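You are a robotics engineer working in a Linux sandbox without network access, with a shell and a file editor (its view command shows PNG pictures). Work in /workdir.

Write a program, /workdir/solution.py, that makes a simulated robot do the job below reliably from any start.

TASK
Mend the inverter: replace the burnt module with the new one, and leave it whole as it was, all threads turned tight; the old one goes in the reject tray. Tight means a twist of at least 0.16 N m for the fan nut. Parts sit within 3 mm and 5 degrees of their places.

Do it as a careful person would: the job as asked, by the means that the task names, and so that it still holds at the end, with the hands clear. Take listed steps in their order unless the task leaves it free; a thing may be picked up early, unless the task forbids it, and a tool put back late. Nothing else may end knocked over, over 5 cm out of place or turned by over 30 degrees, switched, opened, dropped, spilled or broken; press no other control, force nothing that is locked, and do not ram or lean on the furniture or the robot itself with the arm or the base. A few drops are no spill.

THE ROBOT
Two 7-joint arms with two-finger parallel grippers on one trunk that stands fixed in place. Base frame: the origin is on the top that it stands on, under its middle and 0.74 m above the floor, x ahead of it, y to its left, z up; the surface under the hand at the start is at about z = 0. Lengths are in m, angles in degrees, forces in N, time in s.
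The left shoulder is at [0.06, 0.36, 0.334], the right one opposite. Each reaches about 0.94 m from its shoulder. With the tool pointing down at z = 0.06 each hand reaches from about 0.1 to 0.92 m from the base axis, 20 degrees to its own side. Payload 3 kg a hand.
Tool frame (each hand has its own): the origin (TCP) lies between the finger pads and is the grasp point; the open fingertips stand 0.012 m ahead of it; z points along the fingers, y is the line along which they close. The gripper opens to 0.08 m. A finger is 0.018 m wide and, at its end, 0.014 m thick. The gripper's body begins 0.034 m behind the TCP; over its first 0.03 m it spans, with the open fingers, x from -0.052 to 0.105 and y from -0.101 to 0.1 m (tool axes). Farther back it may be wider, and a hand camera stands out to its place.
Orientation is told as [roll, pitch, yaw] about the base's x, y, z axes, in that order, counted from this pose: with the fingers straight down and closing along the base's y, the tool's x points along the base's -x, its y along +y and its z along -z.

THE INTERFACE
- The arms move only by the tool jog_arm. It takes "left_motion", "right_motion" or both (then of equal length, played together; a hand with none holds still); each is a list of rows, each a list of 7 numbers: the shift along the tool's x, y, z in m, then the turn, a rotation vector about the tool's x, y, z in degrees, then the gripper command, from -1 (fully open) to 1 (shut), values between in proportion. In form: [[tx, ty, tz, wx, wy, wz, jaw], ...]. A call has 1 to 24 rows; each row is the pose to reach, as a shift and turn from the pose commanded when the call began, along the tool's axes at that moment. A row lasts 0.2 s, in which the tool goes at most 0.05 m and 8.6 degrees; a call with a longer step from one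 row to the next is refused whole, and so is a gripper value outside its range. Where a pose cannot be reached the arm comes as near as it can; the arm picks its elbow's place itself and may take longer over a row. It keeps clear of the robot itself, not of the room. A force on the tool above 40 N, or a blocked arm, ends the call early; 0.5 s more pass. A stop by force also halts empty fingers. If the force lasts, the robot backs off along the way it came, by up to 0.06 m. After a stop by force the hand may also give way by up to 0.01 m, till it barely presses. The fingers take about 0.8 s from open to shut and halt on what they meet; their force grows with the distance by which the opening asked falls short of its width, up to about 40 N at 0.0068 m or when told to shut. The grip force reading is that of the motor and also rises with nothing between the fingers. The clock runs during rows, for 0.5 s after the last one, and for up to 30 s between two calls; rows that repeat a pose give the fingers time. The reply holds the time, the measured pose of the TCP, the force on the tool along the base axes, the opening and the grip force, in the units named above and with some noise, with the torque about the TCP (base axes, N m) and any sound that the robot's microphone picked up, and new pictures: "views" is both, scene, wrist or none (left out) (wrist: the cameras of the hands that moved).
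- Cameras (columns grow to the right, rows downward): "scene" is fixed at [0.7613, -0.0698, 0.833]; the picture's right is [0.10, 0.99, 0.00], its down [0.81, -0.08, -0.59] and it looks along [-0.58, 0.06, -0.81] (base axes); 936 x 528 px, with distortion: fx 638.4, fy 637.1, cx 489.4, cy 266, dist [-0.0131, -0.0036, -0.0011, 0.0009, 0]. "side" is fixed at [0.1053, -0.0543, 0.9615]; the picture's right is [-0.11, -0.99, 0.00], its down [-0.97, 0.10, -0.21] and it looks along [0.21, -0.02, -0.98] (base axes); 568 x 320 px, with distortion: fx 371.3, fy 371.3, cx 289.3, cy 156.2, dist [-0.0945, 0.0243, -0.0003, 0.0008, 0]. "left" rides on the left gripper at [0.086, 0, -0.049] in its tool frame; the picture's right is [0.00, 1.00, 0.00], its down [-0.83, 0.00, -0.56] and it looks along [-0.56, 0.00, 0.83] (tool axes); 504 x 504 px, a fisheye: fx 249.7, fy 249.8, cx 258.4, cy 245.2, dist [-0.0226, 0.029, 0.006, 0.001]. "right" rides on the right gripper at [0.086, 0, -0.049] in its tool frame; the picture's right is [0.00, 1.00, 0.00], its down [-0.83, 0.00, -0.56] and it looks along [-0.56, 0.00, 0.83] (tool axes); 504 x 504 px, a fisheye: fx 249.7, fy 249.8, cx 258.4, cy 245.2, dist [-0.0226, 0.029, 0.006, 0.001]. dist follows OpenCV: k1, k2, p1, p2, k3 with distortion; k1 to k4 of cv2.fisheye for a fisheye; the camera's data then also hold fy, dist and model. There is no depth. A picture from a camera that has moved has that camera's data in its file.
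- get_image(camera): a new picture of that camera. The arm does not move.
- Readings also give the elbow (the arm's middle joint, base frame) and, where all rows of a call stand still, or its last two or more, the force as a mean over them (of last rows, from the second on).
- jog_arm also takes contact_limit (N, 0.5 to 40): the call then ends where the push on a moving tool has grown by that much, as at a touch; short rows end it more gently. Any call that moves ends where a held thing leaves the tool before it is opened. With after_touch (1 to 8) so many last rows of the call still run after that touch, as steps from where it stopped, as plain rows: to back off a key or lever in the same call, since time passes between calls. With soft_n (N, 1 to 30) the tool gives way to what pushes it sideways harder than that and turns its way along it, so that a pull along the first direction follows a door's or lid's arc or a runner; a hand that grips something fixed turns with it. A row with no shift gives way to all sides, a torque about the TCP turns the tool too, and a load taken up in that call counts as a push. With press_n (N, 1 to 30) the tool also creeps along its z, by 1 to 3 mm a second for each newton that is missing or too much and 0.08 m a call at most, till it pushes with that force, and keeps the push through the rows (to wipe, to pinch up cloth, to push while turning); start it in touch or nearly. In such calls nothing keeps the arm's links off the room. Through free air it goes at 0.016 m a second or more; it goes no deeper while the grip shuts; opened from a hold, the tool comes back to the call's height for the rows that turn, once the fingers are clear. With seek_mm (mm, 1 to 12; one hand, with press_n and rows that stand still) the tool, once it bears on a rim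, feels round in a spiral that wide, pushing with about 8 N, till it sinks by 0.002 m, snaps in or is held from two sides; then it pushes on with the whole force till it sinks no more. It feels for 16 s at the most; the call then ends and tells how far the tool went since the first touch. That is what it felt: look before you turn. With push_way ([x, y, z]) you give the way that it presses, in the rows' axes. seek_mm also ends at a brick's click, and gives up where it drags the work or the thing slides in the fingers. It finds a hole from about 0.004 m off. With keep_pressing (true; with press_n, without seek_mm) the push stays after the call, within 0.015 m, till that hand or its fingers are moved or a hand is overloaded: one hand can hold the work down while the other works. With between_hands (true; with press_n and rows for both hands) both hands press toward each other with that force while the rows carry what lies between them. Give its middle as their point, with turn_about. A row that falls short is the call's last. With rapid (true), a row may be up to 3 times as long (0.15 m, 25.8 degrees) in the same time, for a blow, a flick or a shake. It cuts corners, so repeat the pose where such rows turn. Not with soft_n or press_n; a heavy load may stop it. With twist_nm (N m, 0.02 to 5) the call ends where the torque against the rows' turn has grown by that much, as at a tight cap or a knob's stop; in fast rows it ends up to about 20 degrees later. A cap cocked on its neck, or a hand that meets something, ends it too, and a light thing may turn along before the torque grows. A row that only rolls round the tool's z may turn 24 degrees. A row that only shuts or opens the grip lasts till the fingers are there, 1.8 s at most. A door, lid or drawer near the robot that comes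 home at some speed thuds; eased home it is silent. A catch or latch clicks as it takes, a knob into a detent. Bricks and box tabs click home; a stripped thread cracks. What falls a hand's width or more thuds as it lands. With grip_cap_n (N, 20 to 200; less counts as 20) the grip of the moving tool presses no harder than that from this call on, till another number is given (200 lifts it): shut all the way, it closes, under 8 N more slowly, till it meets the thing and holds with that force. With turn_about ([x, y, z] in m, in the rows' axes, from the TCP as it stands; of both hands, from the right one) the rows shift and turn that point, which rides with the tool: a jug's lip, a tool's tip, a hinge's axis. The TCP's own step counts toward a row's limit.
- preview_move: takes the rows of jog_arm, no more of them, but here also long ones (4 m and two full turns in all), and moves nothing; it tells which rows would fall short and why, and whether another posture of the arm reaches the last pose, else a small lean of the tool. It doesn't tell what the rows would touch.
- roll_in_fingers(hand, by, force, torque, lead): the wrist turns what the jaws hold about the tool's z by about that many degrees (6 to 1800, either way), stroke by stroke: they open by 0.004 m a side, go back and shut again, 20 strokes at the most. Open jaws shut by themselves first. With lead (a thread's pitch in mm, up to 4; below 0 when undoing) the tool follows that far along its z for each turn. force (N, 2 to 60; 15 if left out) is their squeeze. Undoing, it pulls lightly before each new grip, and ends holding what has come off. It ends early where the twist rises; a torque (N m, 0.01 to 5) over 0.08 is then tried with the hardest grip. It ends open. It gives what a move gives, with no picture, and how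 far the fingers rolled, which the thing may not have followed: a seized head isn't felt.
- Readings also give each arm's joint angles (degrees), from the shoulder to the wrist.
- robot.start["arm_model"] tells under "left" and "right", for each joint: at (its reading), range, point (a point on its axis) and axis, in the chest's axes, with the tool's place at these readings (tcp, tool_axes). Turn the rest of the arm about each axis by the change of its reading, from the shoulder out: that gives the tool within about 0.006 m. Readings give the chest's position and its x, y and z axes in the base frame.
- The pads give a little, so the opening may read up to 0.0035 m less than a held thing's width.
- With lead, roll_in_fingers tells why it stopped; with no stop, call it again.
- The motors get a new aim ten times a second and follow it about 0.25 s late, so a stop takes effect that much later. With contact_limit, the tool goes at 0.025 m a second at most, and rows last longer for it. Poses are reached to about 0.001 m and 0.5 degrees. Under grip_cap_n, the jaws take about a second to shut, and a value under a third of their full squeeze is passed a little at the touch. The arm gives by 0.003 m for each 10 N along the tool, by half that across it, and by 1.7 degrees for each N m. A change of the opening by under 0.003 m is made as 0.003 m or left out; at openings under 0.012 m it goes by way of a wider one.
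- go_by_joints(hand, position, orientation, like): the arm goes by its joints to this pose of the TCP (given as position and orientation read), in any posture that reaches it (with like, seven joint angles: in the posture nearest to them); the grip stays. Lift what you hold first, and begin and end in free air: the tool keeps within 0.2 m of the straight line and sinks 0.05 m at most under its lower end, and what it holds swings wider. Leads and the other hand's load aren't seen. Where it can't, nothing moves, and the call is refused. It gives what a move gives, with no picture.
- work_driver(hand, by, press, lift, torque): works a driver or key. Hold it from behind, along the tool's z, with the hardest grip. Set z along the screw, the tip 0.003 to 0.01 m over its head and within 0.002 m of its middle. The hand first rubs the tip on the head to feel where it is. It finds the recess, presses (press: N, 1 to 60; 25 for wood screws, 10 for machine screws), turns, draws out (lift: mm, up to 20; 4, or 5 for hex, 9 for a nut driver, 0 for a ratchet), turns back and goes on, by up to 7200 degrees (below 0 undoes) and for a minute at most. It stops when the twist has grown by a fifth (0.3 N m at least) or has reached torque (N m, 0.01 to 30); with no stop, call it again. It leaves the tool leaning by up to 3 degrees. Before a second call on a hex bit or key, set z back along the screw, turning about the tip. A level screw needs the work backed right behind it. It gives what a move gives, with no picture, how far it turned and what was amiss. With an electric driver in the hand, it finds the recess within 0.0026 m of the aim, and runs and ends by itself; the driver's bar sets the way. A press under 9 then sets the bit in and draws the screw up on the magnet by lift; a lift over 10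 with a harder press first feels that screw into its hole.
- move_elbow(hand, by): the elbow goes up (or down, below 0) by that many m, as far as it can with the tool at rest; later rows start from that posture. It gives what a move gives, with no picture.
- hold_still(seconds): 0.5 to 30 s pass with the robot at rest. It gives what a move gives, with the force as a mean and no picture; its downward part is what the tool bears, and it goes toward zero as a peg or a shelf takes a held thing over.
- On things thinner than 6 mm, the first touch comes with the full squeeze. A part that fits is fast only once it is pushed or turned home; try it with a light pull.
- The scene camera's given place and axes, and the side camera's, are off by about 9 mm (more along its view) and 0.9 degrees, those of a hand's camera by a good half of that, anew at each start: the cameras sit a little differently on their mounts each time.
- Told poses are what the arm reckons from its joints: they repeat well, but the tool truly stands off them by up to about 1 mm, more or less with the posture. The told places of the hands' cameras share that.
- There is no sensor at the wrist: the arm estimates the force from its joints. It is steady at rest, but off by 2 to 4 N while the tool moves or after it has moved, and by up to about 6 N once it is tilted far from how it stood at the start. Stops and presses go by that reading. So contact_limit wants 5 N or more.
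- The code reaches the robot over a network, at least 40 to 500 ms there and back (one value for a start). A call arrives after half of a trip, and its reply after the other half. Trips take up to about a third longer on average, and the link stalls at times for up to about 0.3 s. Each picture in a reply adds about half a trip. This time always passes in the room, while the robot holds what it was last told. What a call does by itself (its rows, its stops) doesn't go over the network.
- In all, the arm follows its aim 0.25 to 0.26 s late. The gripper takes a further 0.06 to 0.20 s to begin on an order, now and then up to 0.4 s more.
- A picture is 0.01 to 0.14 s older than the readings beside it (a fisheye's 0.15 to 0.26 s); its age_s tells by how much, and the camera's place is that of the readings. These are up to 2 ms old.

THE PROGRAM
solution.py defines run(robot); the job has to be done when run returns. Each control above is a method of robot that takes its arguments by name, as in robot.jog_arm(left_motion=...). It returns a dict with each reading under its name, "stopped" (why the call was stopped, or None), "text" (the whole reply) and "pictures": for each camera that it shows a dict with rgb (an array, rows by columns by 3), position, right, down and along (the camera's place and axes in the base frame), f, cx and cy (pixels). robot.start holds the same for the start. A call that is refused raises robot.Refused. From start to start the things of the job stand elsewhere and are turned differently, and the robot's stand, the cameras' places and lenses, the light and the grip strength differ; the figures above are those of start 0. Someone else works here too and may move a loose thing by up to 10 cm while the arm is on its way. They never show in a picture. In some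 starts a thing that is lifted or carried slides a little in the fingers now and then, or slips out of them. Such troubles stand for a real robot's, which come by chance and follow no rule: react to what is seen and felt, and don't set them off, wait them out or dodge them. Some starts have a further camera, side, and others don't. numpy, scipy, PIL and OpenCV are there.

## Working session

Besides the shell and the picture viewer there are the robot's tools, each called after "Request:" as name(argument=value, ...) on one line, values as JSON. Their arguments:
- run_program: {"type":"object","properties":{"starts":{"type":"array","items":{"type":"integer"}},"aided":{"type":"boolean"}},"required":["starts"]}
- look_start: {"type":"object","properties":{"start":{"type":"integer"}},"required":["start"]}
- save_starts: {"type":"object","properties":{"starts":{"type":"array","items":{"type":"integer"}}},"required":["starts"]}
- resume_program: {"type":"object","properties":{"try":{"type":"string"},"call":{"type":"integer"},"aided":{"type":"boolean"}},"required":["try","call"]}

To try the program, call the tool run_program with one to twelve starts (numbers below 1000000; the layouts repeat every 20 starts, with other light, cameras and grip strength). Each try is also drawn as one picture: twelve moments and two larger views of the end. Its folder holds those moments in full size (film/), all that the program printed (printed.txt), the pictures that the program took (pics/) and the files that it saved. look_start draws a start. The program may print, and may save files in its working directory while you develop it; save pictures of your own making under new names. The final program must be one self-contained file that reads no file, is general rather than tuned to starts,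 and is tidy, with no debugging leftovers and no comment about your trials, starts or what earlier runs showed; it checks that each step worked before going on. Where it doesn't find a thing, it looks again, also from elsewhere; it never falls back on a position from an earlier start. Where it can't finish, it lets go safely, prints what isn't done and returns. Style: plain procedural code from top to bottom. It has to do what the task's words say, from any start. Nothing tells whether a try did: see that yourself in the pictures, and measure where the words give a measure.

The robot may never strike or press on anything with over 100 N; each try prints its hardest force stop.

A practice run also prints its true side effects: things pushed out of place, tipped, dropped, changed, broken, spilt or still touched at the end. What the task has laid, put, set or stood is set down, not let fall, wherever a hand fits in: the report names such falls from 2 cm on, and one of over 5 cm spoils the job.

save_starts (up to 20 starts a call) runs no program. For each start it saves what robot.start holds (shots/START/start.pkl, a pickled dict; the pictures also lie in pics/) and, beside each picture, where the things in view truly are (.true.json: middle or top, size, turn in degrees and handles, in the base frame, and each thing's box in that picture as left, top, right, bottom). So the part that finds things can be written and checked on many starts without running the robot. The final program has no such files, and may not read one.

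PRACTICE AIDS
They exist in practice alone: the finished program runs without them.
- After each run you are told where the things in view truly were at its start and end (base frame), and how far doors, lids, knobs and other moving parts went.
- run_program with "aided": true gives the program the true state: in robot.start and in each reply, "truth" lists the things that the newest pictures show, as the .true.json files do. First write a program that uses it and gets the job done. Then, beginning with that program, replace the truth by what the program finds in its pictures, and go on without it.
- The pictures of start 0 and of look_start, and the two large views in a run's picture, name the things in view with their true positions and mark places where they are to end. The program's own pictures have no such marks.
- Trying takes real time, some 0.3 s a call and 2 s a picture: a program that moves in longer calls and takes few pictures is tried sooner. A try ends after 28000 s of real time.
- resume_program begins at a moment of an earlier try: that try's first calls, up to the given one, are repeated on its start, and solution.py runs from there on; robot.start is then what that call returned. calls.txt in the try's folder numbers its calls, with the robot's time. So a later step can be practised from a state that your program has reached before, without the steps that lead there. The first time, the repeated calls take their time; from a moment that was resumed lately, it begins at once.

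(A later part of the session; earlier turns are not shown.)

```bash
cd /workdir && ls && ls dev && wc -l dev/sol.py && sed -n 1,330p dev/sol.py
```

```text
dev
pics
runs
shots
solution.py
start0
view
base0.py
base1.py
cal0.pkl
cal1.pkl
cam.py
dump.py
dv.py
ex1.py
ex10.py
ex11.py
ex12.py
ex13.py
ex14.py
ex15.py
ex16.py
ex17.py
ex2.py
ex3.py
ex4.py
ex5.py
ex6.py
ex7.py
ex8.py
ex9.py
h_drop1.py
kin.py
ld.py
lg.sh
logs.py
mont.py
rp.py
sol.py
sol_021.py
t1.py
t10.py
t2.py
t3.py
t4.py
t5.py
t6.py
t7.py
t8.py
t9.py
tight.py
vis.py
wrap.py
985 dev/sol.py
"""Mend the inverter with the left hand, guided by that hand's camera.

Things are found by fitting edge models to the pictures. A pose is a pair (position, rotation matrix) in the base frame.
"""
from itertools import product

import cv2
import numpy as np
from scipy.optimize import least_squares
from scipy.spatial.transform import Rotation as Rot

X, Y, Z = np.eye(3)
LEVEL = np.eye(3)
DOWN = np.diag([-1.0, 1.0, -1.0])
SHOULDER = np.array([0.06, 0.36])
CAMERA = np.array([0.086, 0, -0.049])
CARRY = 0.14
MAT = 0.008
STUD = 0.062
PITCH = 0.0008
STROKE = 280
S = {}


class Trouble(Exception):
    """A step did not go as it should."""


# Poses and boxes. A block is [centre, half sizes] in its owner's frame; a box is a block placed in the base frame.

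def turned(axis, degrees):
    return Rot.from_rotvec(axis * degrees, degrees=True).as_matrix()


def angle_of(R):
    return np.degrees(Rot.from_matrix(R).magnitude())


def yaw_of(R):
    return np.degrees(np.arctan2(R[1, 0] - R[0, 1], R[0, 0] + R[1, 1]))


def tilt_of(R):
    return np.degrees(np.arccos(np.clip(R[2, 2], -1, 1)))


def compose(a, b):
    return a[0] + a[1] @ b[0], a[1] @ b[1]


def inverse(pose):
    return -pose[1].T @ pose[0], pose[1].T


def raised(pose, height):
    return pose[0] + height * Z, pose[1]


def apart(a, b):
    """How far two poses differ, as the shift of a point 0.05 m from the origin."""
    return np.linalg.norm(a[0] - b[0]) + 0.05 * np.radians(angle_of(a[1] @ b[1].T))


def block(x, y, half_x, half_y, z0, z1):
    return np.array([x, y, (z0 + z1) / 2, half_x, half_y, (z1 - z0) / 2])


def placed(blocks, pose):
    return [(pose[0] + pose[1] @ b[:3], pose[1], b[3:]) for b in blocks]


def finger_blocks(opening):
    joints = (0.0075, 0.0105, 0.0085, -0.008, 0.014), (0.014, 0.012, 0.012, -0.02, -0.004), (0.018, 0.014, 0.016, -0.036, -0.016)
    return [block(0, side * (opening / 2 + y), *rest) for side in (-1, 1) for y, *rest in joints]


def hand_blocks(opening):
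    return finger_blocks(opening) + [block(0, 0, 0.024, 0.102, -0.05, -0.034), block(0, 0, 0.033, 0.104, -0.11, -0.044),
                                     block(0.027, 0, 0.08, 0.024, -0.11, -0.044), block(0, 0, 0.05, 0.05, -0.3, -0.1)]


def gap(first, second):
    """A lower bound of the distance between two sets of boxes; below zero they may touch."""
    (ca, Ra, ha), (cb, Rb, hb) = (map(np.array, zip(*boxes)) for boxes in (first, second))
    between, overlap = ca[:, None] - cb, np.abs(np.einsum('aki,bkj->abij', Ra, Rb))
    along_a = np.abs(np.einsum('abk,aki->abi', between, Ra)) - ha[:, None] - np.einsum('abij,bj->abi', overlap, hb)
    along_b = np.abs(np.einsum('abk,bkj->abj', between, Rb)) - hb - np.einsum('abij,ai->abj', overlap, ha)
    return np.maximum(along_a, along_b).max(2).min()


# Edge models. Each row is a point on an edge: its place, the edge's direction, the change of colour towards the edge's
# left, a normal that must face the camera, and a normal that must face away from it.

def line(a, b, colour, spacing, face=Z, away=(0, 0, 0)):
    a, b = np.array(a, float), np.array(b, float)
    length = np.linalg.norm(b - a)
    count = max(1, round(length / spacing))
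    share = 0.08 + 0.84 * (np.arange(count)[:, None] + 0.5) / count
    return np.c_[a + (b - a) * share, np.tile(np.r_[(b - a) / length, colour, face, away], (count, 1))]


def frame(x, y, z, half_x, half_y, colour, spacing):
    corners = [(x + i * half_x, y + j * half_y, z) for i, j in ((-1, -1), (1, -1), (1, 1), (-1, 1))]
    return np.vstack([line(corners[k - 1], corners[k], colour, spacing) for k in range(4)])


def ring(x, y, z, radius, colour, count, foot=False):
    outs = [turned(Z, 360 * (k + 0.5) / count) @ X for k in range(count)]
    return np.array([np.r_[[x, y, z] + radius * out, np.cross(Z, out), colour, out if foot else Z, 0, 0, 0] for out in outs])


def outline(body, colour, spacing):
    centre, half, sides = body[:3], body[3:], (X, Y, Z, -X, -Y, -Z)
    return np.vstack([line(centre + half * (f + g - np.cross(f, g)), centre + half * (f + g + np.cross(f, g)), colour, spacing, f, g)
                      for f in sides for g in sides if f @ g == 0])


BRIGHT, GREY, YELLOW, GREEN = np.array([[0.58, 0.58, 0.58], [0.8, 0, -0.6], [0.6, 0.35, -0.72], [-0.75, 0.15, -0.64]])
BLUE, COPPER, RED, SOOT = np.array([[-0.55, -0.3, 0.78], [0.95, 0.1, -0.3], [0.6, -0.5, -0.62], [-0.95, -0.2, -0.2]])
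FINS = [side * (0.0078 + 0.00542 * k) for side in (-1, 1) for k in range(4)]
CHIPS = (-0.04, 0.07, 0.0042, 0.0071), (-0.042, -0.068, 0.0052, 0.0052), (0.048, 0.02, 0.0032, 0.0062)
PLATE, FAN = block(0, 0, 0.025, 0.074, -0.009, -0.006), block(0, 0, 0.025, 0.025, -0.006, 0.009)
CASE, TUB = block(0, 0, 0.018, 0.025, -0.01, 0.009), block(0, 0, 0.0647, 0.054, -0.015, 0.015)

# period: the turn after which a thing looks the same; rest: its origin's height over what it lies on; lean: how far it may
# be tilted; grasp: the height of the TCP over its origin; width: its size between the fingers; length: the same
# for a thing that may also be taken the long way.
CHASSIS = {'period': 360, 'rest': -MAT, 'lean': 0.3,
           'edges': np.vstack([frame(0.018, 0, 0.0214, 0.0799, 0.0998, GREY, 0.009), frame(0.018, 0, 0.022, 0.075, 0.095, GREEN, 0.009)]
                              + [frame(x, y, 0.0226, a, b, -Y, 0.005) for x, y, a, b in CHIPS]
                              + [ring(0.072, y, 0.0517, 0.00985, BRIGHT, 16) for y in (-0.068, -0.038, -0.008)]),
           'blocks': [block(0.018, 0, 0.08, 0.1, 0.008, 0.021), block(0.072, -0.038, 0.012, 0.042, 0.02, 0.0515),
                      block(0.072, 0.06, 0.009, 0.025, 0.02, 0.057), block(0.072, 0.06, 0.02, 0.017, 0.02, 0.048),
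                      block(-0.051, 0, 0.006, 0.04, 0.02, 0.034), block(0, 0, 0.021, 0.028, 0.02, 0.031)]
           + [block(0, y, 0.0025, 0.0025, 0.02, 0.085) for y in (-STUD, STUD)]}
TRAY = {'period': 180, 'rest': 0.015, 'lean': 1, 'edges': outline(TUB, RED, 0.008),
        'blocks': [block(x, 0, 0.003, 0.054, -0.015, 0.015) for x in (-0.0617, 0.0617)]
        + [block(0, y, 0.0647, 0.003, -0.015, 0.015) for y in (-0.051, 0.051)]}
MODULE = {'period': 180, 'rest': 0.01, 'lean': 10, 'grasp': 0.014, 'width': 0.036, 'length': 0.05, 'blocks': [CASE],
          'edges': np.vstack([outline(CASE, -BRIGHT, 0.0045), frame(0, 0, 0.0097, 0.0142, 0.0212, COPPER, 0.0045)])}
BURNT = {**MODULE, 'edges': np.vstack([outline(CASE, SOOT, 0.0045), frame(0, 0, 0.0097, 0.0142, 0.0212, GREY, 0.0045)])}
SINK = {'period': 180, 'rest': 0.015, 'lean': 2, 'grasp': 0.012, 'width': 0.05,
        'edges': np.vstack([frame(x, 0, 0.015, 0.001, 0.074, BRIGHT, 0.018) for x in FINS]
                           + [ring(0, y, -0.009, 0.0032, -BRIGHT, 12) for y in (-STUD, STUD)]
                           + [line((s * 0.007, s * 0.074, -0.009), (-s * 0.007, s * 0.074, -0.009), BRIGHT, 0.0033) for s in (-1, 1)]),
        'blocks': [block(x, 0, 0.001, 0.074, -0.015, 0.0148) for x in FINS] + [block(0, 0, 0.025, 0.074, -0.015, -0.009)]}
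BRACKET = {'period': 180, 'rest': 0.009, 'lean': 2, 'grasp': 0.0085, 'width': 0.05,
           'edges': np.vstack([outline(PLATE, BLUE, 0.007), outline(FAN, -BRIGHT, 0.007), ring(0, 0, 0.0082, 0.00815, BRIGHT, 16)]
                              + [ring(0, y, -0.006, 0.003, -BLUE, 12) for y in (-STUD, STUD)]),
           'blocks': [PLATE, block(0, 0, 0.025, 0.025, -0.006, 0.008)]}
NUT = {'period': 1, 'rest': 0.007, 'lean': 1, 'grasp': 0.0075, 'width': 0.0225,
       'edges': np.vstack([ring(0, 0, 0.007, 0.01185, YELLOW, 24), ring(0, 0, 0.007, 0.0026, -YELLOW, 8),
                           ring(0, 0, -0.0031, 0.0117, YELLOW, 24, True)]),
       'blocks': [block(0, 0, a, b, -0.003, 0.007) for a, b in ((0.0083, 0.0083), (0.011, 0.0044), (0.0044, 0.011))]}
MODELS = {'chassis': CHASSIS, 'reject tray': TRAY, 'new module': MODULE, 'burnt module': BURNT, 'heat sink': SINK,
          'fan bracket': BRACKET, 'left nut': NUT, 'right nut': NUT}
SEATS = {'new module': 0.035 * Z, 'burnt module': 0.035 * Z, 'heat sink': 0.06 * Z, 'fan bracket': 0.084 * Z,
         'left nut': 0.085 * Z + STUD * Y, 'right nut': 0.085 * Z - STUD * Y}
NUTS = 'left nut', 'right nut'
SURROUNDINGS = [block(0.3, 0, 1, 1, -0.1, 0), block(0, 0, 0.047, 0.047, 0, 0.07), block(0.04, 0, 0.039, 0.033, 0.06, 0.1), block(0, 0, 0.022, 0.022, 0, 0.5)]


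# Fitting the models to a picture

def camera(shot):
    """The camera's place and axes, corrected for how it sits on its mount."""
    return shot['eye'] + S['mount'][:3] @ shot['axes'], Rot.from_rotvec(S['mount'][3:]).as_matrix() @ shot['axes']


def project(shot, points):
    eye, axes = camera(shot)
    q = (points - eye) @ axes.T
    r = np.maximum(np.hypot(q[..., 0], q[..., 1]), 1e-9)
    angle = np.arctan2(r, q[..., 2])
    return shot['centre'] + shot['focal'] * q[..., :2] * (angle * np.polyval(shot['bend'], angle * angle) / r)[..., None]


def sample(image, uv):
    uv = uv.astype(np.float32)
    return cv2.remap(image, uv[..., 0], uv[..., 1], cv2.INTER_LINEAR)


def in_view(shot, uv):
    """Which pixels lie inside the fisheye's circle and clear of the gripper's body."""
    d = uv - shot['centre']
    return (np.hypot(d[..., 0], d[..., 1]) < 268) & (uv[..., 1] < 424 - 0.00085 * d[..., 0] ** 2) & (uv.min(-1) > 6) & (uv[..., 0] < 497)


def hidden(eye, points, boxes):
    centre, axes, half = map(np.array, zip(*boxes))
    origin, rays = np.einsum('bk,bki->bi', eye - centre, axes)[:, None], (points - eye) @ axes + 1e-12
    near, far = (-half[:, None] - origin) / rays, (half[:, None] - origin) / rays
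    enter, leave = np.minimum(near, far).max(2), np.maximum(near, far).min(2)
    length = np.linalg.norm(points - eye, axis=1)
    return ((np.minimum(leave, 1 - 0.0012 / length) - np.maximum(enter, 0)) * length > 0.0002).any(0)


def match(shot, edges, pose, boxes, reach):
    """For the visible edge points: their places, their pixels per metre across the edge, and the pixels to the picture's edge."""
    eye = camera(shot)[0]
    points, along, face, away = (edges[:, k:k + 3] @ pose[1].T for k in (0, 3, 9, 12))
    points += pose[0]
    uv = project(shot, points)
    seen = (((eye - points) * face).sum(1) > 0) & (((eye - points) * away).sum(1) <= 0) & in_view(shot, uv)
    seen[seen] = ~hidden(eye, points[seen], boxes + shot['fingers'])
    if not seen.any():
        return np.zeros((0, 3)), np.zeros((0, 3)), np.zeros(0)
    points, uv = points[seen], uv[seen]
    tangent = project(shot, points + 0.0003 * along[seen]) - uv
    tangent /= np.maximum(np.linalg.norm(tangent, axis=1, keepdims=True), 1e-9)
    normal = np.c_[tangent[:, 1], -tangent[:, 0]]
    across = np.arange(-reach - 1, reach + 1.01, 0.5)
    profile = sum(sample(shot['image'], (uv + k * tangent)[:, None] + across[:, None] * normal[:, None]) for k in (-1, 0, 1)) / 3
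    step = np.einsum('nsc,nc->ns', profile[:, 2:] - profile[:, :-2], edges[seen, 6:9])
    a, b, c, across = step[:, :-2], step[:, 1:-1], step[:, 2:], across[2:-2]
    score = np.where((b >= a) & (b > c) & (b > 4), np.sqrt(np.abs(b)) * np.exp(-0.7 * (across / reach) ** 2), 0)
    best = np.arange(len(points)), score.argmax(1)
    offset = across[best[1]] + 0.25 * (a - c)[best] / np.minimum((a - 2 * b + c)[best], -1e-6)
    slope = np.stack([((project(shot, points + 1e-5 * axis) - uv) * normal).sum(1) / 1e-5 for axis in (X, Y, Z)], 1)
    return points, slope, np.where(score[best] > 0, offset, 1e3)


def fit(shot, model, pose, spread, others, slack=0.003):
    """Refine a pose that is known to within spread (m and degrees); give it with the share of edge points that agree."""
    spread, moved = np.r_[spread[:3], np.radians(spread[3:])], np.zeros(6)
    widest = max(4, slack * shot['focal'][0] / np.linalg.norm(pose[0] - shot['eye']))
    for reach in np.round(np.r_[np.geomspace(widest, 2, 5), 2]):
        points, slope, offset = match(shot, model['edges'], pose, placed(model['blocks'], pose) + others, reach)
        J, x = np.c_[slope @ pose[1], np.cross(points - pose[0], slope) @ pose[1]], np.zeros(6)
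        for _ in range(4):
            weighted = J.T * (offset < 99) / (1 + ((offset - J @ x) / (reach / 4)) ** 2)
            x = np.linalg.solve(weighted @ J + np.diag(spread ** -2), weighted @ offset - moved / spread ** 2)
        moved += x
        pose = compose(pose, (x[:3], Rot.from_rotvec(x[3:]).as_matrix()))
    return pose, np.sum(np.abs(offset - J @ x) < 0.9) / max(len(offset), 0.2 * len(model['edges']))


def top_view(shot, corner, size, z, pitch):
    """The picture as a map of the plane at height z, and where that map is valid."""
    x, y = np.meshgrid(corner[0] + pitch * np.arange(size), corner[1] + pitch * np.arange(size), indexing='ij')
    uv = project(shot, np.stack([x, y, np.full_like(x, z)], -1))
    return sample(shot['image'], uv), in_view(shot, uv)


def edge_maps(view, colour):
    """For 16 directions, how clearly the colour changes that way near each 2 mm cell of a top view."""
    gx, gy = np.gradient(cv2.GaussianBlur(view[0] @ np.float32(colour), (0, 0), 0.7))
    steep = np.hypot(gx, gy) + 1e-6
    strength = 255 * view[1] * steep / (steep + 3)
    agreement = (np.clip(5 * (gx * np.cos(a) + gy * np.sin(a)) / steep - 4, 0, 1) for a in np.arange(16) * np.pi / 8)
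    return [cv2.dilate((strength * a).astype(np.uint8), np.ones((3, 3)))[::2, ::2].copy() for a in agreement]


def candidates(shot, model, centre, radius, count):
    """The level poses around centre at which the model's upper edges match the picture best."""
    edges = model['edges'][model['edges'][:, 11] > 0.9]
    edges = edges[np.random.default_rng(0).permutation(len(edges))[:120]]
    extent = np.hypot(edges[:, 0], edges[:, 1]).max()
    pad, n = int(extent / 0.002) + 2, int(radius / 0.001)
    keys = [(round(edge[2] / 0.004), tuple(edge[6:9])) for edge in edges]
    views = {level: top_view(shot, centre[:2] - radius - 0.002 * pad, 2 * n + 4 * pad, centre[2] + 0.004 * level, 0.001) for level in dict(keys)}
    maps = {key: edge_maps(views[key[0]], key[1]) for key in set(keys)}
    best, yaws, found = np.zeros((n, n), np.uint16), np.zeros((n, n)), []
    for yaw in np.arange(0, model['period'], np.degrees(0.003 / extent)):
        points, inward = edges[:, :3] @ turned(Z, yaw).T, np.cross(Z, edges[:, 3:6]) @ turned(Z, yaw).T
        sectors = np.round(np.arctan2(inward[:, 1], inward[:, 0]) * 8 / np.pi).astype(int) % 16
        total = np.zeros((n, n), np.uint16)
        for (i, j), sector, key in zip(np.round(points[:, :2] / 0.002).astype(int) + pad, sectors, keys):
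            total += maps[key][sector][i:i + n, j:j + n]
        yaws[total > best] = yaw
        best = np.maximum(best, total)
    for _ in range(count):
        i, j = np.unravel_index(best.argmax(), best.shape)
        found.append((centre + [0.002 * i - radius, 0.002 * j - radius, 0], turned(Z, yaws[i, j])))
        best[max(0, i - 2):i + 3, max(0, j - 2):j + 3] = 0
    return found


# Moving the arm

def ask(control, **arguments):
    try:
        return getattr(S['robot'], control)(**arguments)
    except S['robot'].Refused as refusal:
        raise Trouble(str(refusal)) from None


def hand(side='left'):
    reading = S['reading']
    return np.array(reading[side + '_position']), Rot.from_euler('xyz', reading[side + '_orientation'], degrees=True).as_matrix() @ DOWN


def width():
    return S['reading']['left_gripper_width']


def bearing(point):
    return np.degrees(np.arctan2(point[1] - SHOULDER[1], point[0] - SHOULDER[0]))


def middle_yaw(point):
    """The hand's yaw over this point that has the wrist in the middle of its range."""
    return bearing(point) - 45


def wrist_turn(pose):
    return (yaw_of(pose[1] @ DOWN) - middle_yaw(pose[0]) + 180) % 360 - 180


def way(start, goal, step, turn=7.5):
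    """Poses from start to goal that keep the wrist within its range and the hand away from the shoulder."""
    ends = start, goal
    yaws = np.array([middle_yaw(end[0]) + wrist_turn(end) for end in ends])
    leans = np.array([Rot.from_matrix(turned(Z, -yaw) @ end[1] @ DOWN).as_rotvec(degrees=True) for yaw, end in zip(yaws, ends)])
    nearest = min(0.33, *(np.linalg.norm(end[0][:2] - SHOULDER) for end in ends))
    count = int(max(np.linalg.norm(goal[0] - start[0]) / step, np.hypot(yaws[1] - yaws[0], np.linalg.norm(leans[1] - leans[0])) / turn)) + 1
    poses = []
    for share in np.arange(1, count + 1) / count:
        weights = np.array([1 - share, share])
        point = weights @ [start[0], goal[0]]
        point[:2] = SHOULDER + (point[:2] - SHOULDER) * max(1, nearest / np.linalg.norm(point[:2] - SHOULDER))
        poses.append((point, turned(Z, weights @ yaws) @ turned(weights @ leans, 1) @ DOWN))
    return poses


def rows_to(poses, opening):
    steps = [compose(inverse(hand()), pose) for pose in poses]
    return [np.r_[shift, Rot.from_matrix(turn).as_rotvec(degrees=True), 1 - opening / 0.04].tolist() for shift, turn in steps]
```

```bash
cd /workdir && sed -n 330,680p dev/sol.py
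```

```text
def jog(rows, **options):
    """Play rows of the left hand; tell whether they ran to their end without a touch."""
    S['reading'] = ask('jog_arm', left_motion=rows, **options)
    stopped = S['reading']['stopped']
    if stopped and 'as was asked' not in stopped:
        raise Trouble(stopped)
    return not stopped


def nudge(depth=0.0, roll=0.0, **options):
    """Go along the fingers and roll about them, from the commanded pose."""
    count = int(abs(roll) / 23.5) + 1
    return jog([[0, 0, float(depth), 0, 0, roll * (k + 1) / count, 1 - S['opening'] / 0.04] for k in range(count)], **options)


def set_fingers(opening, **options):
    S['opening'] = float(np.clip(opening, 0, 0.08))
    nudge(**options)


def move(goal, step=0.035, **options):
    poses = way(hand(), goal, step) + [goal]
    for first in range(0, len(poses), 24):
        if not jog(rows_to(poses[first:first + 24], S['opening']), **options):
            return False
    if apart(hand(), goal) > 0.008:
        raise Trouble('the hand fell short of its goal')
    return True


def settle(goal):
    for _ in range(3):
        if apart(hand(), goal) > 0.0006:
            move(goal, 0.004)


def glide(goal, force=10, step=0.005):
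    """Move slowly where nothing should be in the way."""
    if not move(goal, step, contact_limit=force):
        raise Trouble('the hand met something on its way')


def feel_down(goal):
    """Creep to the goal until something bears the hand; give the height that is left."""
    move(goal, 0.002, contact_limit=6)
    return hand()[0][2] - goal[0][2]


def above(pose, height=CARRY):
    return raised(pose, max(0, height - pose[0][2]))


def rise(height=CARRY):
    """Go up to carrying height, and straighten the arm there if its elbow has wandered."""
    if hand()[0][2] < height - 0.003:
        move(above(hand(), height), 0.02)
    if abs(S['reading']['left_joint angles'][2]) > 35:
        move(above(hand(), 0.18))
        point, R = hand()
        S['reading'] = ask('go_by_joints', hand='left', position=point.tolist(),
                           orientation=Rot.from_matrix(R @ DOWN).as_euler('xyz', degrees=True).tolist(),
                           like=[float(q) for q in (-bearing(point), 10, 0, 145, 0, 25, wrist_turn(hand()) - 45)])


def travel(goal):
    if apart(hand(), above(goal)) > 0.003:
        rise()
        move(above(goal))


def reachable(goal):
    poses = way(hand(), above(goal), 0.08, 20) + [goal]
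    return abs(wrist_turn(goal)) < 152 and 'every row is in reach' in ask('preview_move', left_motion=rows_to(poses[-24:], 0.06))['text']


def clear_the_view():
    """Lift both hands, then take the right one out of the way."""
    for side, goals in (('left', [above(hand(), 0.36)[0]]), ('right', [above(hand('right'), 0.4)[0], np.array([0.3, -0.62, 0.4])])):
        for goal in goals:
            shift = hand(side)[1].T @ (goal - hand(side)[0])
            count = int(np.linalg.norm(shift) / 0.04) + 1
            rows = [np.r_[shift * (k + 1) / count, 0, 0, 0, -1].tolist() for k in range(count)]
            S['reading'] = ask('jog_arm', **{side + '_motion': rows})
            if np.linalg.norm(goal - hand(side)[0]) > 0.03:
                raise Trouble(f'the {side} hand could not move clear')


# Keeping track of the things

def look():
    picture = ask('get_image', camera='left')['pictures']['left']
    return {'image': cv2.GaussianBlur(picture['rgb'].astype(np.float32), (0, 0), 0.7), 'eye': hand()[0] + hand()[1] @ CAMERA,
            'axes': Rot.from_matrix([picture['right'], picture['down'], picture['along']]).as_matrix(),
            'focal': np.array([picture['f'], picture['fy']]), 'centre': np.array([picture['cx'], picture['cy']]),
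            'bend': np.r_[picture['dist'][::-1], 1], 'fingers': placed(finger_blocks(width()), hand())}


def seat(name):
    return compose(S['at']['chassis'], (SEATS[name], LEVEL))


def where(name):
    return compose(hand(), S['grip']) if name == S['held'] else S['at'].get(name)


def boxes_except(*names):
    return [box for name in S['at'] if name not in names for box in placed(MODELS[name]['blocks'], where(name))]


def obstacles(name):
    return boxes_except(name) + placed(SURROUNDINGS + [block(S['far'] + 0.1, 0, 0.1, 1, 0, 0.3)], (np.zeros(3), LEVEL))


def facing(pose, model, R):
    """Of the poses in which the thing looks the same, the one turned most like R."""
    turn = yaw_of(pose[1].T @ R)
    return compose(pose, (np.zeros(3), turned(Z, model['period'] * round(turn / model['period']))))


def levelled(pose, z):
    return np.r_[pose[0][:2], z], turned(Z, yaw_of(pose[1]))


def see(name, shot, radius):
    """Look for a thing within radius of where it was last, and note where it is; tell whether it was seen."""
    model, last = MODELS[name], S['at'].get(name)
    lying = model['rest'] + MAT
    spread = np.array([0.005, 0.005, 0.001 if model is CHASSIS else 0.003, model['lean'], model['lean'], 5])
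    others = boxes_except(name, *S['fitted']) if model is CHASSIS else boxes_except(name)
    if model is CHASSIS:
        model = {**model, 'blocks': model['blocks'] + [b + np.r_[SEATS[part], 0, 0, 0] for part in S['fitted'] for b in MODELS[part]['blocks']]}
    centre = np.array([0.3, -0.05, lying]) if last is None else last[0] if radius < 0.02 else np.r_[last[0][:2], lying]
    starts = candidates(shot, model, centre, radius, 2 + int(radius / 0.05))
    if last is not None:
        starts.append(last if 'module' in name else levelled(last, 0 if name == 'chassis' else centre[2]))
    twins = [where(other)[0] for other in S['at'] if other != name and MODELS[other]['blocks'] is model['blocks']]
    fits = [fit(shot, model, start, spread, others) for start in starts]
    fits = [(pose, quality) for pose, quality in fits if pose[0][0] < S['far'] and all(np.linalg.norm(pose[0] - twin) > 0.015 for twin in twins)]
    pose, quality = max(fits, key=lambda found: found[1], default=(None, 0))
    if quality < 0.68:
        return False
    S['at'][name] = pose if last is None else facing(pose, model, last[1])
    if name == 'chassis':
        S['at'].update({part: seat(part) for part in S['fitted']})
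    return True


def overviews():
    return [(np.array([x, y, z]), turned(Z, yaw) @ turned(Y, 30) @ DOWN) for x, y, z, yaw in
            ((0.36, 0, 0.33, 0), (0.33, -0.17, 0.3, -30), (0.4, 0.12, 0.33, 0), (0.3, -0.05, 0.28, -90))]


def find(name, shot=None):
    """Bring a thing's place up to date, from elsewhere if need be; tell by how much it or the hand had to move."""
    before, stood = S['at'].get(name), hand()
    shot = shot or look()
    if name in S['fitted']:
        find('chassis', shot)
        if name == 'burnt module' or apart(hand(), stood) > 0.001 or see(name, shot, 0.008):
            return apart(before, where(name)) + apart(hand(), stood)
        raise Trouble(f'the {name} is not seen on the chassis')
    if not any(see(name, shot, radius) for radius in ([0.4] if before is None else [0.016, 0.14])):
        for viewpoint in overviews():
            travel(viewpoint)
            if see(name, look(), 0.4):
                break
        else:
            raise Trouble(f'the {name} is nowhere to be seen')
    return apart(before or where(name), where(name)) + apart(hand(), stood)


def see_in_hand(shot):
    """Measure how the held thing sits in the fingers; tell whether it was seen."""
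    name = S['held']
    model, last = MODELS[name], where(name)
    if width() < 0.01:
        raise Trouble(f'the {name} is no longer held')
    slides = [(shift * axis, LEVEL) for axis in (Y, Z) for shift in (-0.003, 0.003)] + [(np.zeros(3), turned(X, a)) for a in (-7, 0, 7)]
    spread = np.array([0.003, 0.003, 0.003, 4, 2, 2])
    pose, quality = max((fit(shot, model, compose(last, slide), spread, boxes_except(name)) for slide in slides), key=lambda found: found[1])
    if quality < 0.5:
        return False
    if model is NUT and angle_of(pose[1] @ last[1].T) < 7:
        pose = pose[0], last[1]
    S['grip'] = compose(inverse(hand()), pose)
    return True


def calibrate():
    """Work out how the camera sits on its mount from three views of the assembled inverter."""
    parts = [(CHASSIS, np.zeros(3))] + [(MODELS[name], SEATS[name]) for name in ('heat sink', 'fan bracket', *NUTS)]
    whole = {'edges': np.vstack([model['edges'] + np.r_[offset, np.zeros(12)] for model, offset in parts if model is not SINK]),
             'blocks': [b + np.r_[offset, 0, 0, 0] for model, offset in parts for b in model['blocks']]}
    marks = np.array([[x, y, z] for x in (-0.06, 0.06) for y in (-0.06, 0.06) for z in (0.02, 0.09)])
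    views, S['mount'] = [], np.zeros(6)
    for yaw in (30, -210, -90):
        travel((np.r_[where('chassis')[0][:2], 0.17], turned(Z, yaw) @ DOWN))
        shot = look()
        fits = [fit(shot, whole, start, np.array([0.01, 0.01, 0.01, 2, 2, 5]), [], 0.009)
                for start in candidates(shot, CHASSIS, np.r_[where('chassis')[0][:2], 0], 0.03, 2)]
        pose, quality = max(fits, key=lambda found: found[1])
        if quality < 0.6:
            raise Trouble('the inverter is not seen well enough')
        views.append((shot, (pose[0] + marks @ pose[1].T - shot['eye']) @ shot['axes'].T))

    def errors(x):
        S['mount'] = x[:6]
        expected = np.r_[x[6:8], 0] + marks @ turned(Z, x[8]).T
        return np.concatenate([(camera(shot)[0] + seen @ camera(shot)[1] - expected).ravel() for shot, seen in views] + [0.03 * x[3:6]])

    x = least_squares(errors, np.r_[np.zeros(6), pose[0][:2], yaw_of(pose[1])]).x
    if np.abs(errors(x)).max() > 0.002:
        raise Trouble('the views of the inverter do not agree')
    S['at']['chassis'] = np.r_[x[6:8], 0], turned(Z, x[8])


def map_the_mat(shot):
    """Note the blue mat, less the pink pad, as 5 mm cells, and keep the hand off what stands behind it."""
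    view, valid = top_view(shot, (0, -0.5), 200, MAT, 0.005)
    red, green, blue = cv2.split(view + 1)
    bluish, reddish = (valid & (ratio > 1.25 * np.median(ratio[valid])) for ratio in (blue / red, red / green))
    _, labels, stats, _ = cv2.connectedComponentsWithStats(np.uint8(bluish))
    if len(stats) < 2 or stats[1:, cv2.CC_STAT_AREA].max() < 2000:
        raise Trouble('the mat is not seen')
    mat = np.uint8(labels == 1 + stats[1:, cv2.CC_STAT_AREA].argmax())
    S['far'] = 0.005 * np.flatnonzero(mat.sum(1) > 20)[-1] + 0.035
    S['mat'] = cv2.erode(cv2.fillConvexPoly(mat, cv2.convexHull(cv2.findNonZero(mat)), 1) & ~reddish, np.ones((3, 3)))


def survey():
    clear_the_view()
    S['opening'] = 0.08
    travel(overviews()[0])
    shot = look()
    find('chassis', shot)
    calibrate()
    map_the_mat(shot)
    find('chassis')
    find('reject tray', shot)
    find('new module', shot)
    for name in ('heat sink', 'fan bracket', *NUTS):
        free_spot(name)


# Picking up and setting down

def grasp_on(model, turn=-90, lean=0):
    """The hand's pose in a thing's frame; left as it is, the grasp across its width by which parts are fitted."""
    return model['grasp'] * Z, turned(Z, turn) @ turned(Y, lean) @ DOWN


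def backed_off(pose, distance):
    return compose(pose, (-distance * Z, LEVEL))


def span(model, grasp):
    """The thing's size between the fingers."""
    return model['length'] if 'length' in model and abs(grasp[1][1, 1]) > 0.9 else model['width']


def opening_for(model, grasp):
    return span(model, grasp) + (0.012 if model is NUT else 0.016)


def choose_grasp(name):
    """The grasp on a loose thing that leaves the most room; a module in a tight place may be taken another way first."""
    model, options = MODELS[name], []
    ways = [(-90, 0, 0)]
    if 'length' in model:
        ways += [(0, 0, 0.005)] + [(turn, lean, 0.008) for turn in (-90, 0) for lean in (-15, 15)]
    for flip in range(0, 360, max(model['period'], 30)):
        pose = compose(where(name), (np.zeros(3), turned(Z, flip)))
        for turn, lean, cost in ways:
            grasp = grasp_on(model, turn, lean)
            goal = compose(pose, grasp)
            room = gap(placed(hand_blocks(opening_for(model, grasp)), goal), obstacles(name))
            if room > -0.004:
                options.append((cost - min(room, 0.007) + 0.00001 * abs(wrist_turn(goal)) + 0.002 * (flip > 0), pose, grasp))
    for _, pose, grasp in sorted(options, key=lambda option: option[0]):
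        if reachable(compose(pose, grasp)):
            S['at'][name] = pose
            return grasp
    raise Trouble(f'there is no room to take the {name}')


def reach_for(name, yaw=None):
    """Bring the open fingers round a thing, looking at it on the way, and close them; give the grasp."""
    def goal(distance):
        pose = where(name)
        return backed_off(compose(levelled(pose, pose[0][2]) if tilt_of(pose[1]) < 3 else pose, grasp), distance)

    model = MODELS[name]
    for _ in range(5):
        rise()
        grasp = choose_grasp(name) if name not in S['fitted'] else grasp_on(model, -90 if yaw is None else yaw - yaw_of(where(name)[1]))
        S['opening'] = opening_for(model, grasp)
        travel(goal(0.03))
        if find(name) > 0.012:
            continue
        glide(goal(0.03))
        if find(name) > 0.005:
            continue
        settle(goal(0.03))
        glide(goal(0.02), step=0.004)
        if feel_down(goal(0)) > 0.003:
            raise Trouble(f'the fingers met something beside the {name}')
        close_on(name, span(model, grasp))
        return grasp
    raise Trouble(f'the {name} does not stay in its place')


def close_on(name, size):
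    set_fingers(0, grip_cap_n=34 if name in NUTS else 200)
    if abs(width() - size) > 0.004:
        raise Trouble(f'the fingers did not close on the {name}')


def lift(name, grasp):
    """Draw the gripped thing out slowly, then take it up to carrying height."""
    clearance = 0.042 if name == 'heat sink' and name in S['fitted'] else 0.012
    S['fitted'].discard(name)
    S['held'], S['grip'] = name, inverse(grasp)
    glide(raised(hand(), clearance), 20, 0.003)
    rise()


def pick_up(name):
    lift(name, reach_for(name))


def let_go():
    if S['held']:
        S['at'][S['held']], S['held'] = where(S['held']), None
    set_fingers(max(S['opening'], width() + 0.014))
    if hand()[0][2] < CARRY - 0.02:
        move(backed_off(hand(), 0.02), 0.01)
    rise()


def set_down(pose):
    """Lower the held thing until it stands at this pose, let go, and see that it is there."""
    name, goal = S['held'], compose(pose, inverse(S['grip']))
    travel(goal)
    if not move(raised(goal, 0.015), 0.005, contact_limit=8) or feel_down(raised(goal, -0.005)) > 0.011:
        S['blocked'] += placed(MODELS[name]['blocks'], pose)
        raise Trouble(f'something is in the way of the {name}')
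    let_go()
    if find(name) > 0.02:
        raise Trouble(f'the {name} did not stay where it was put')
```

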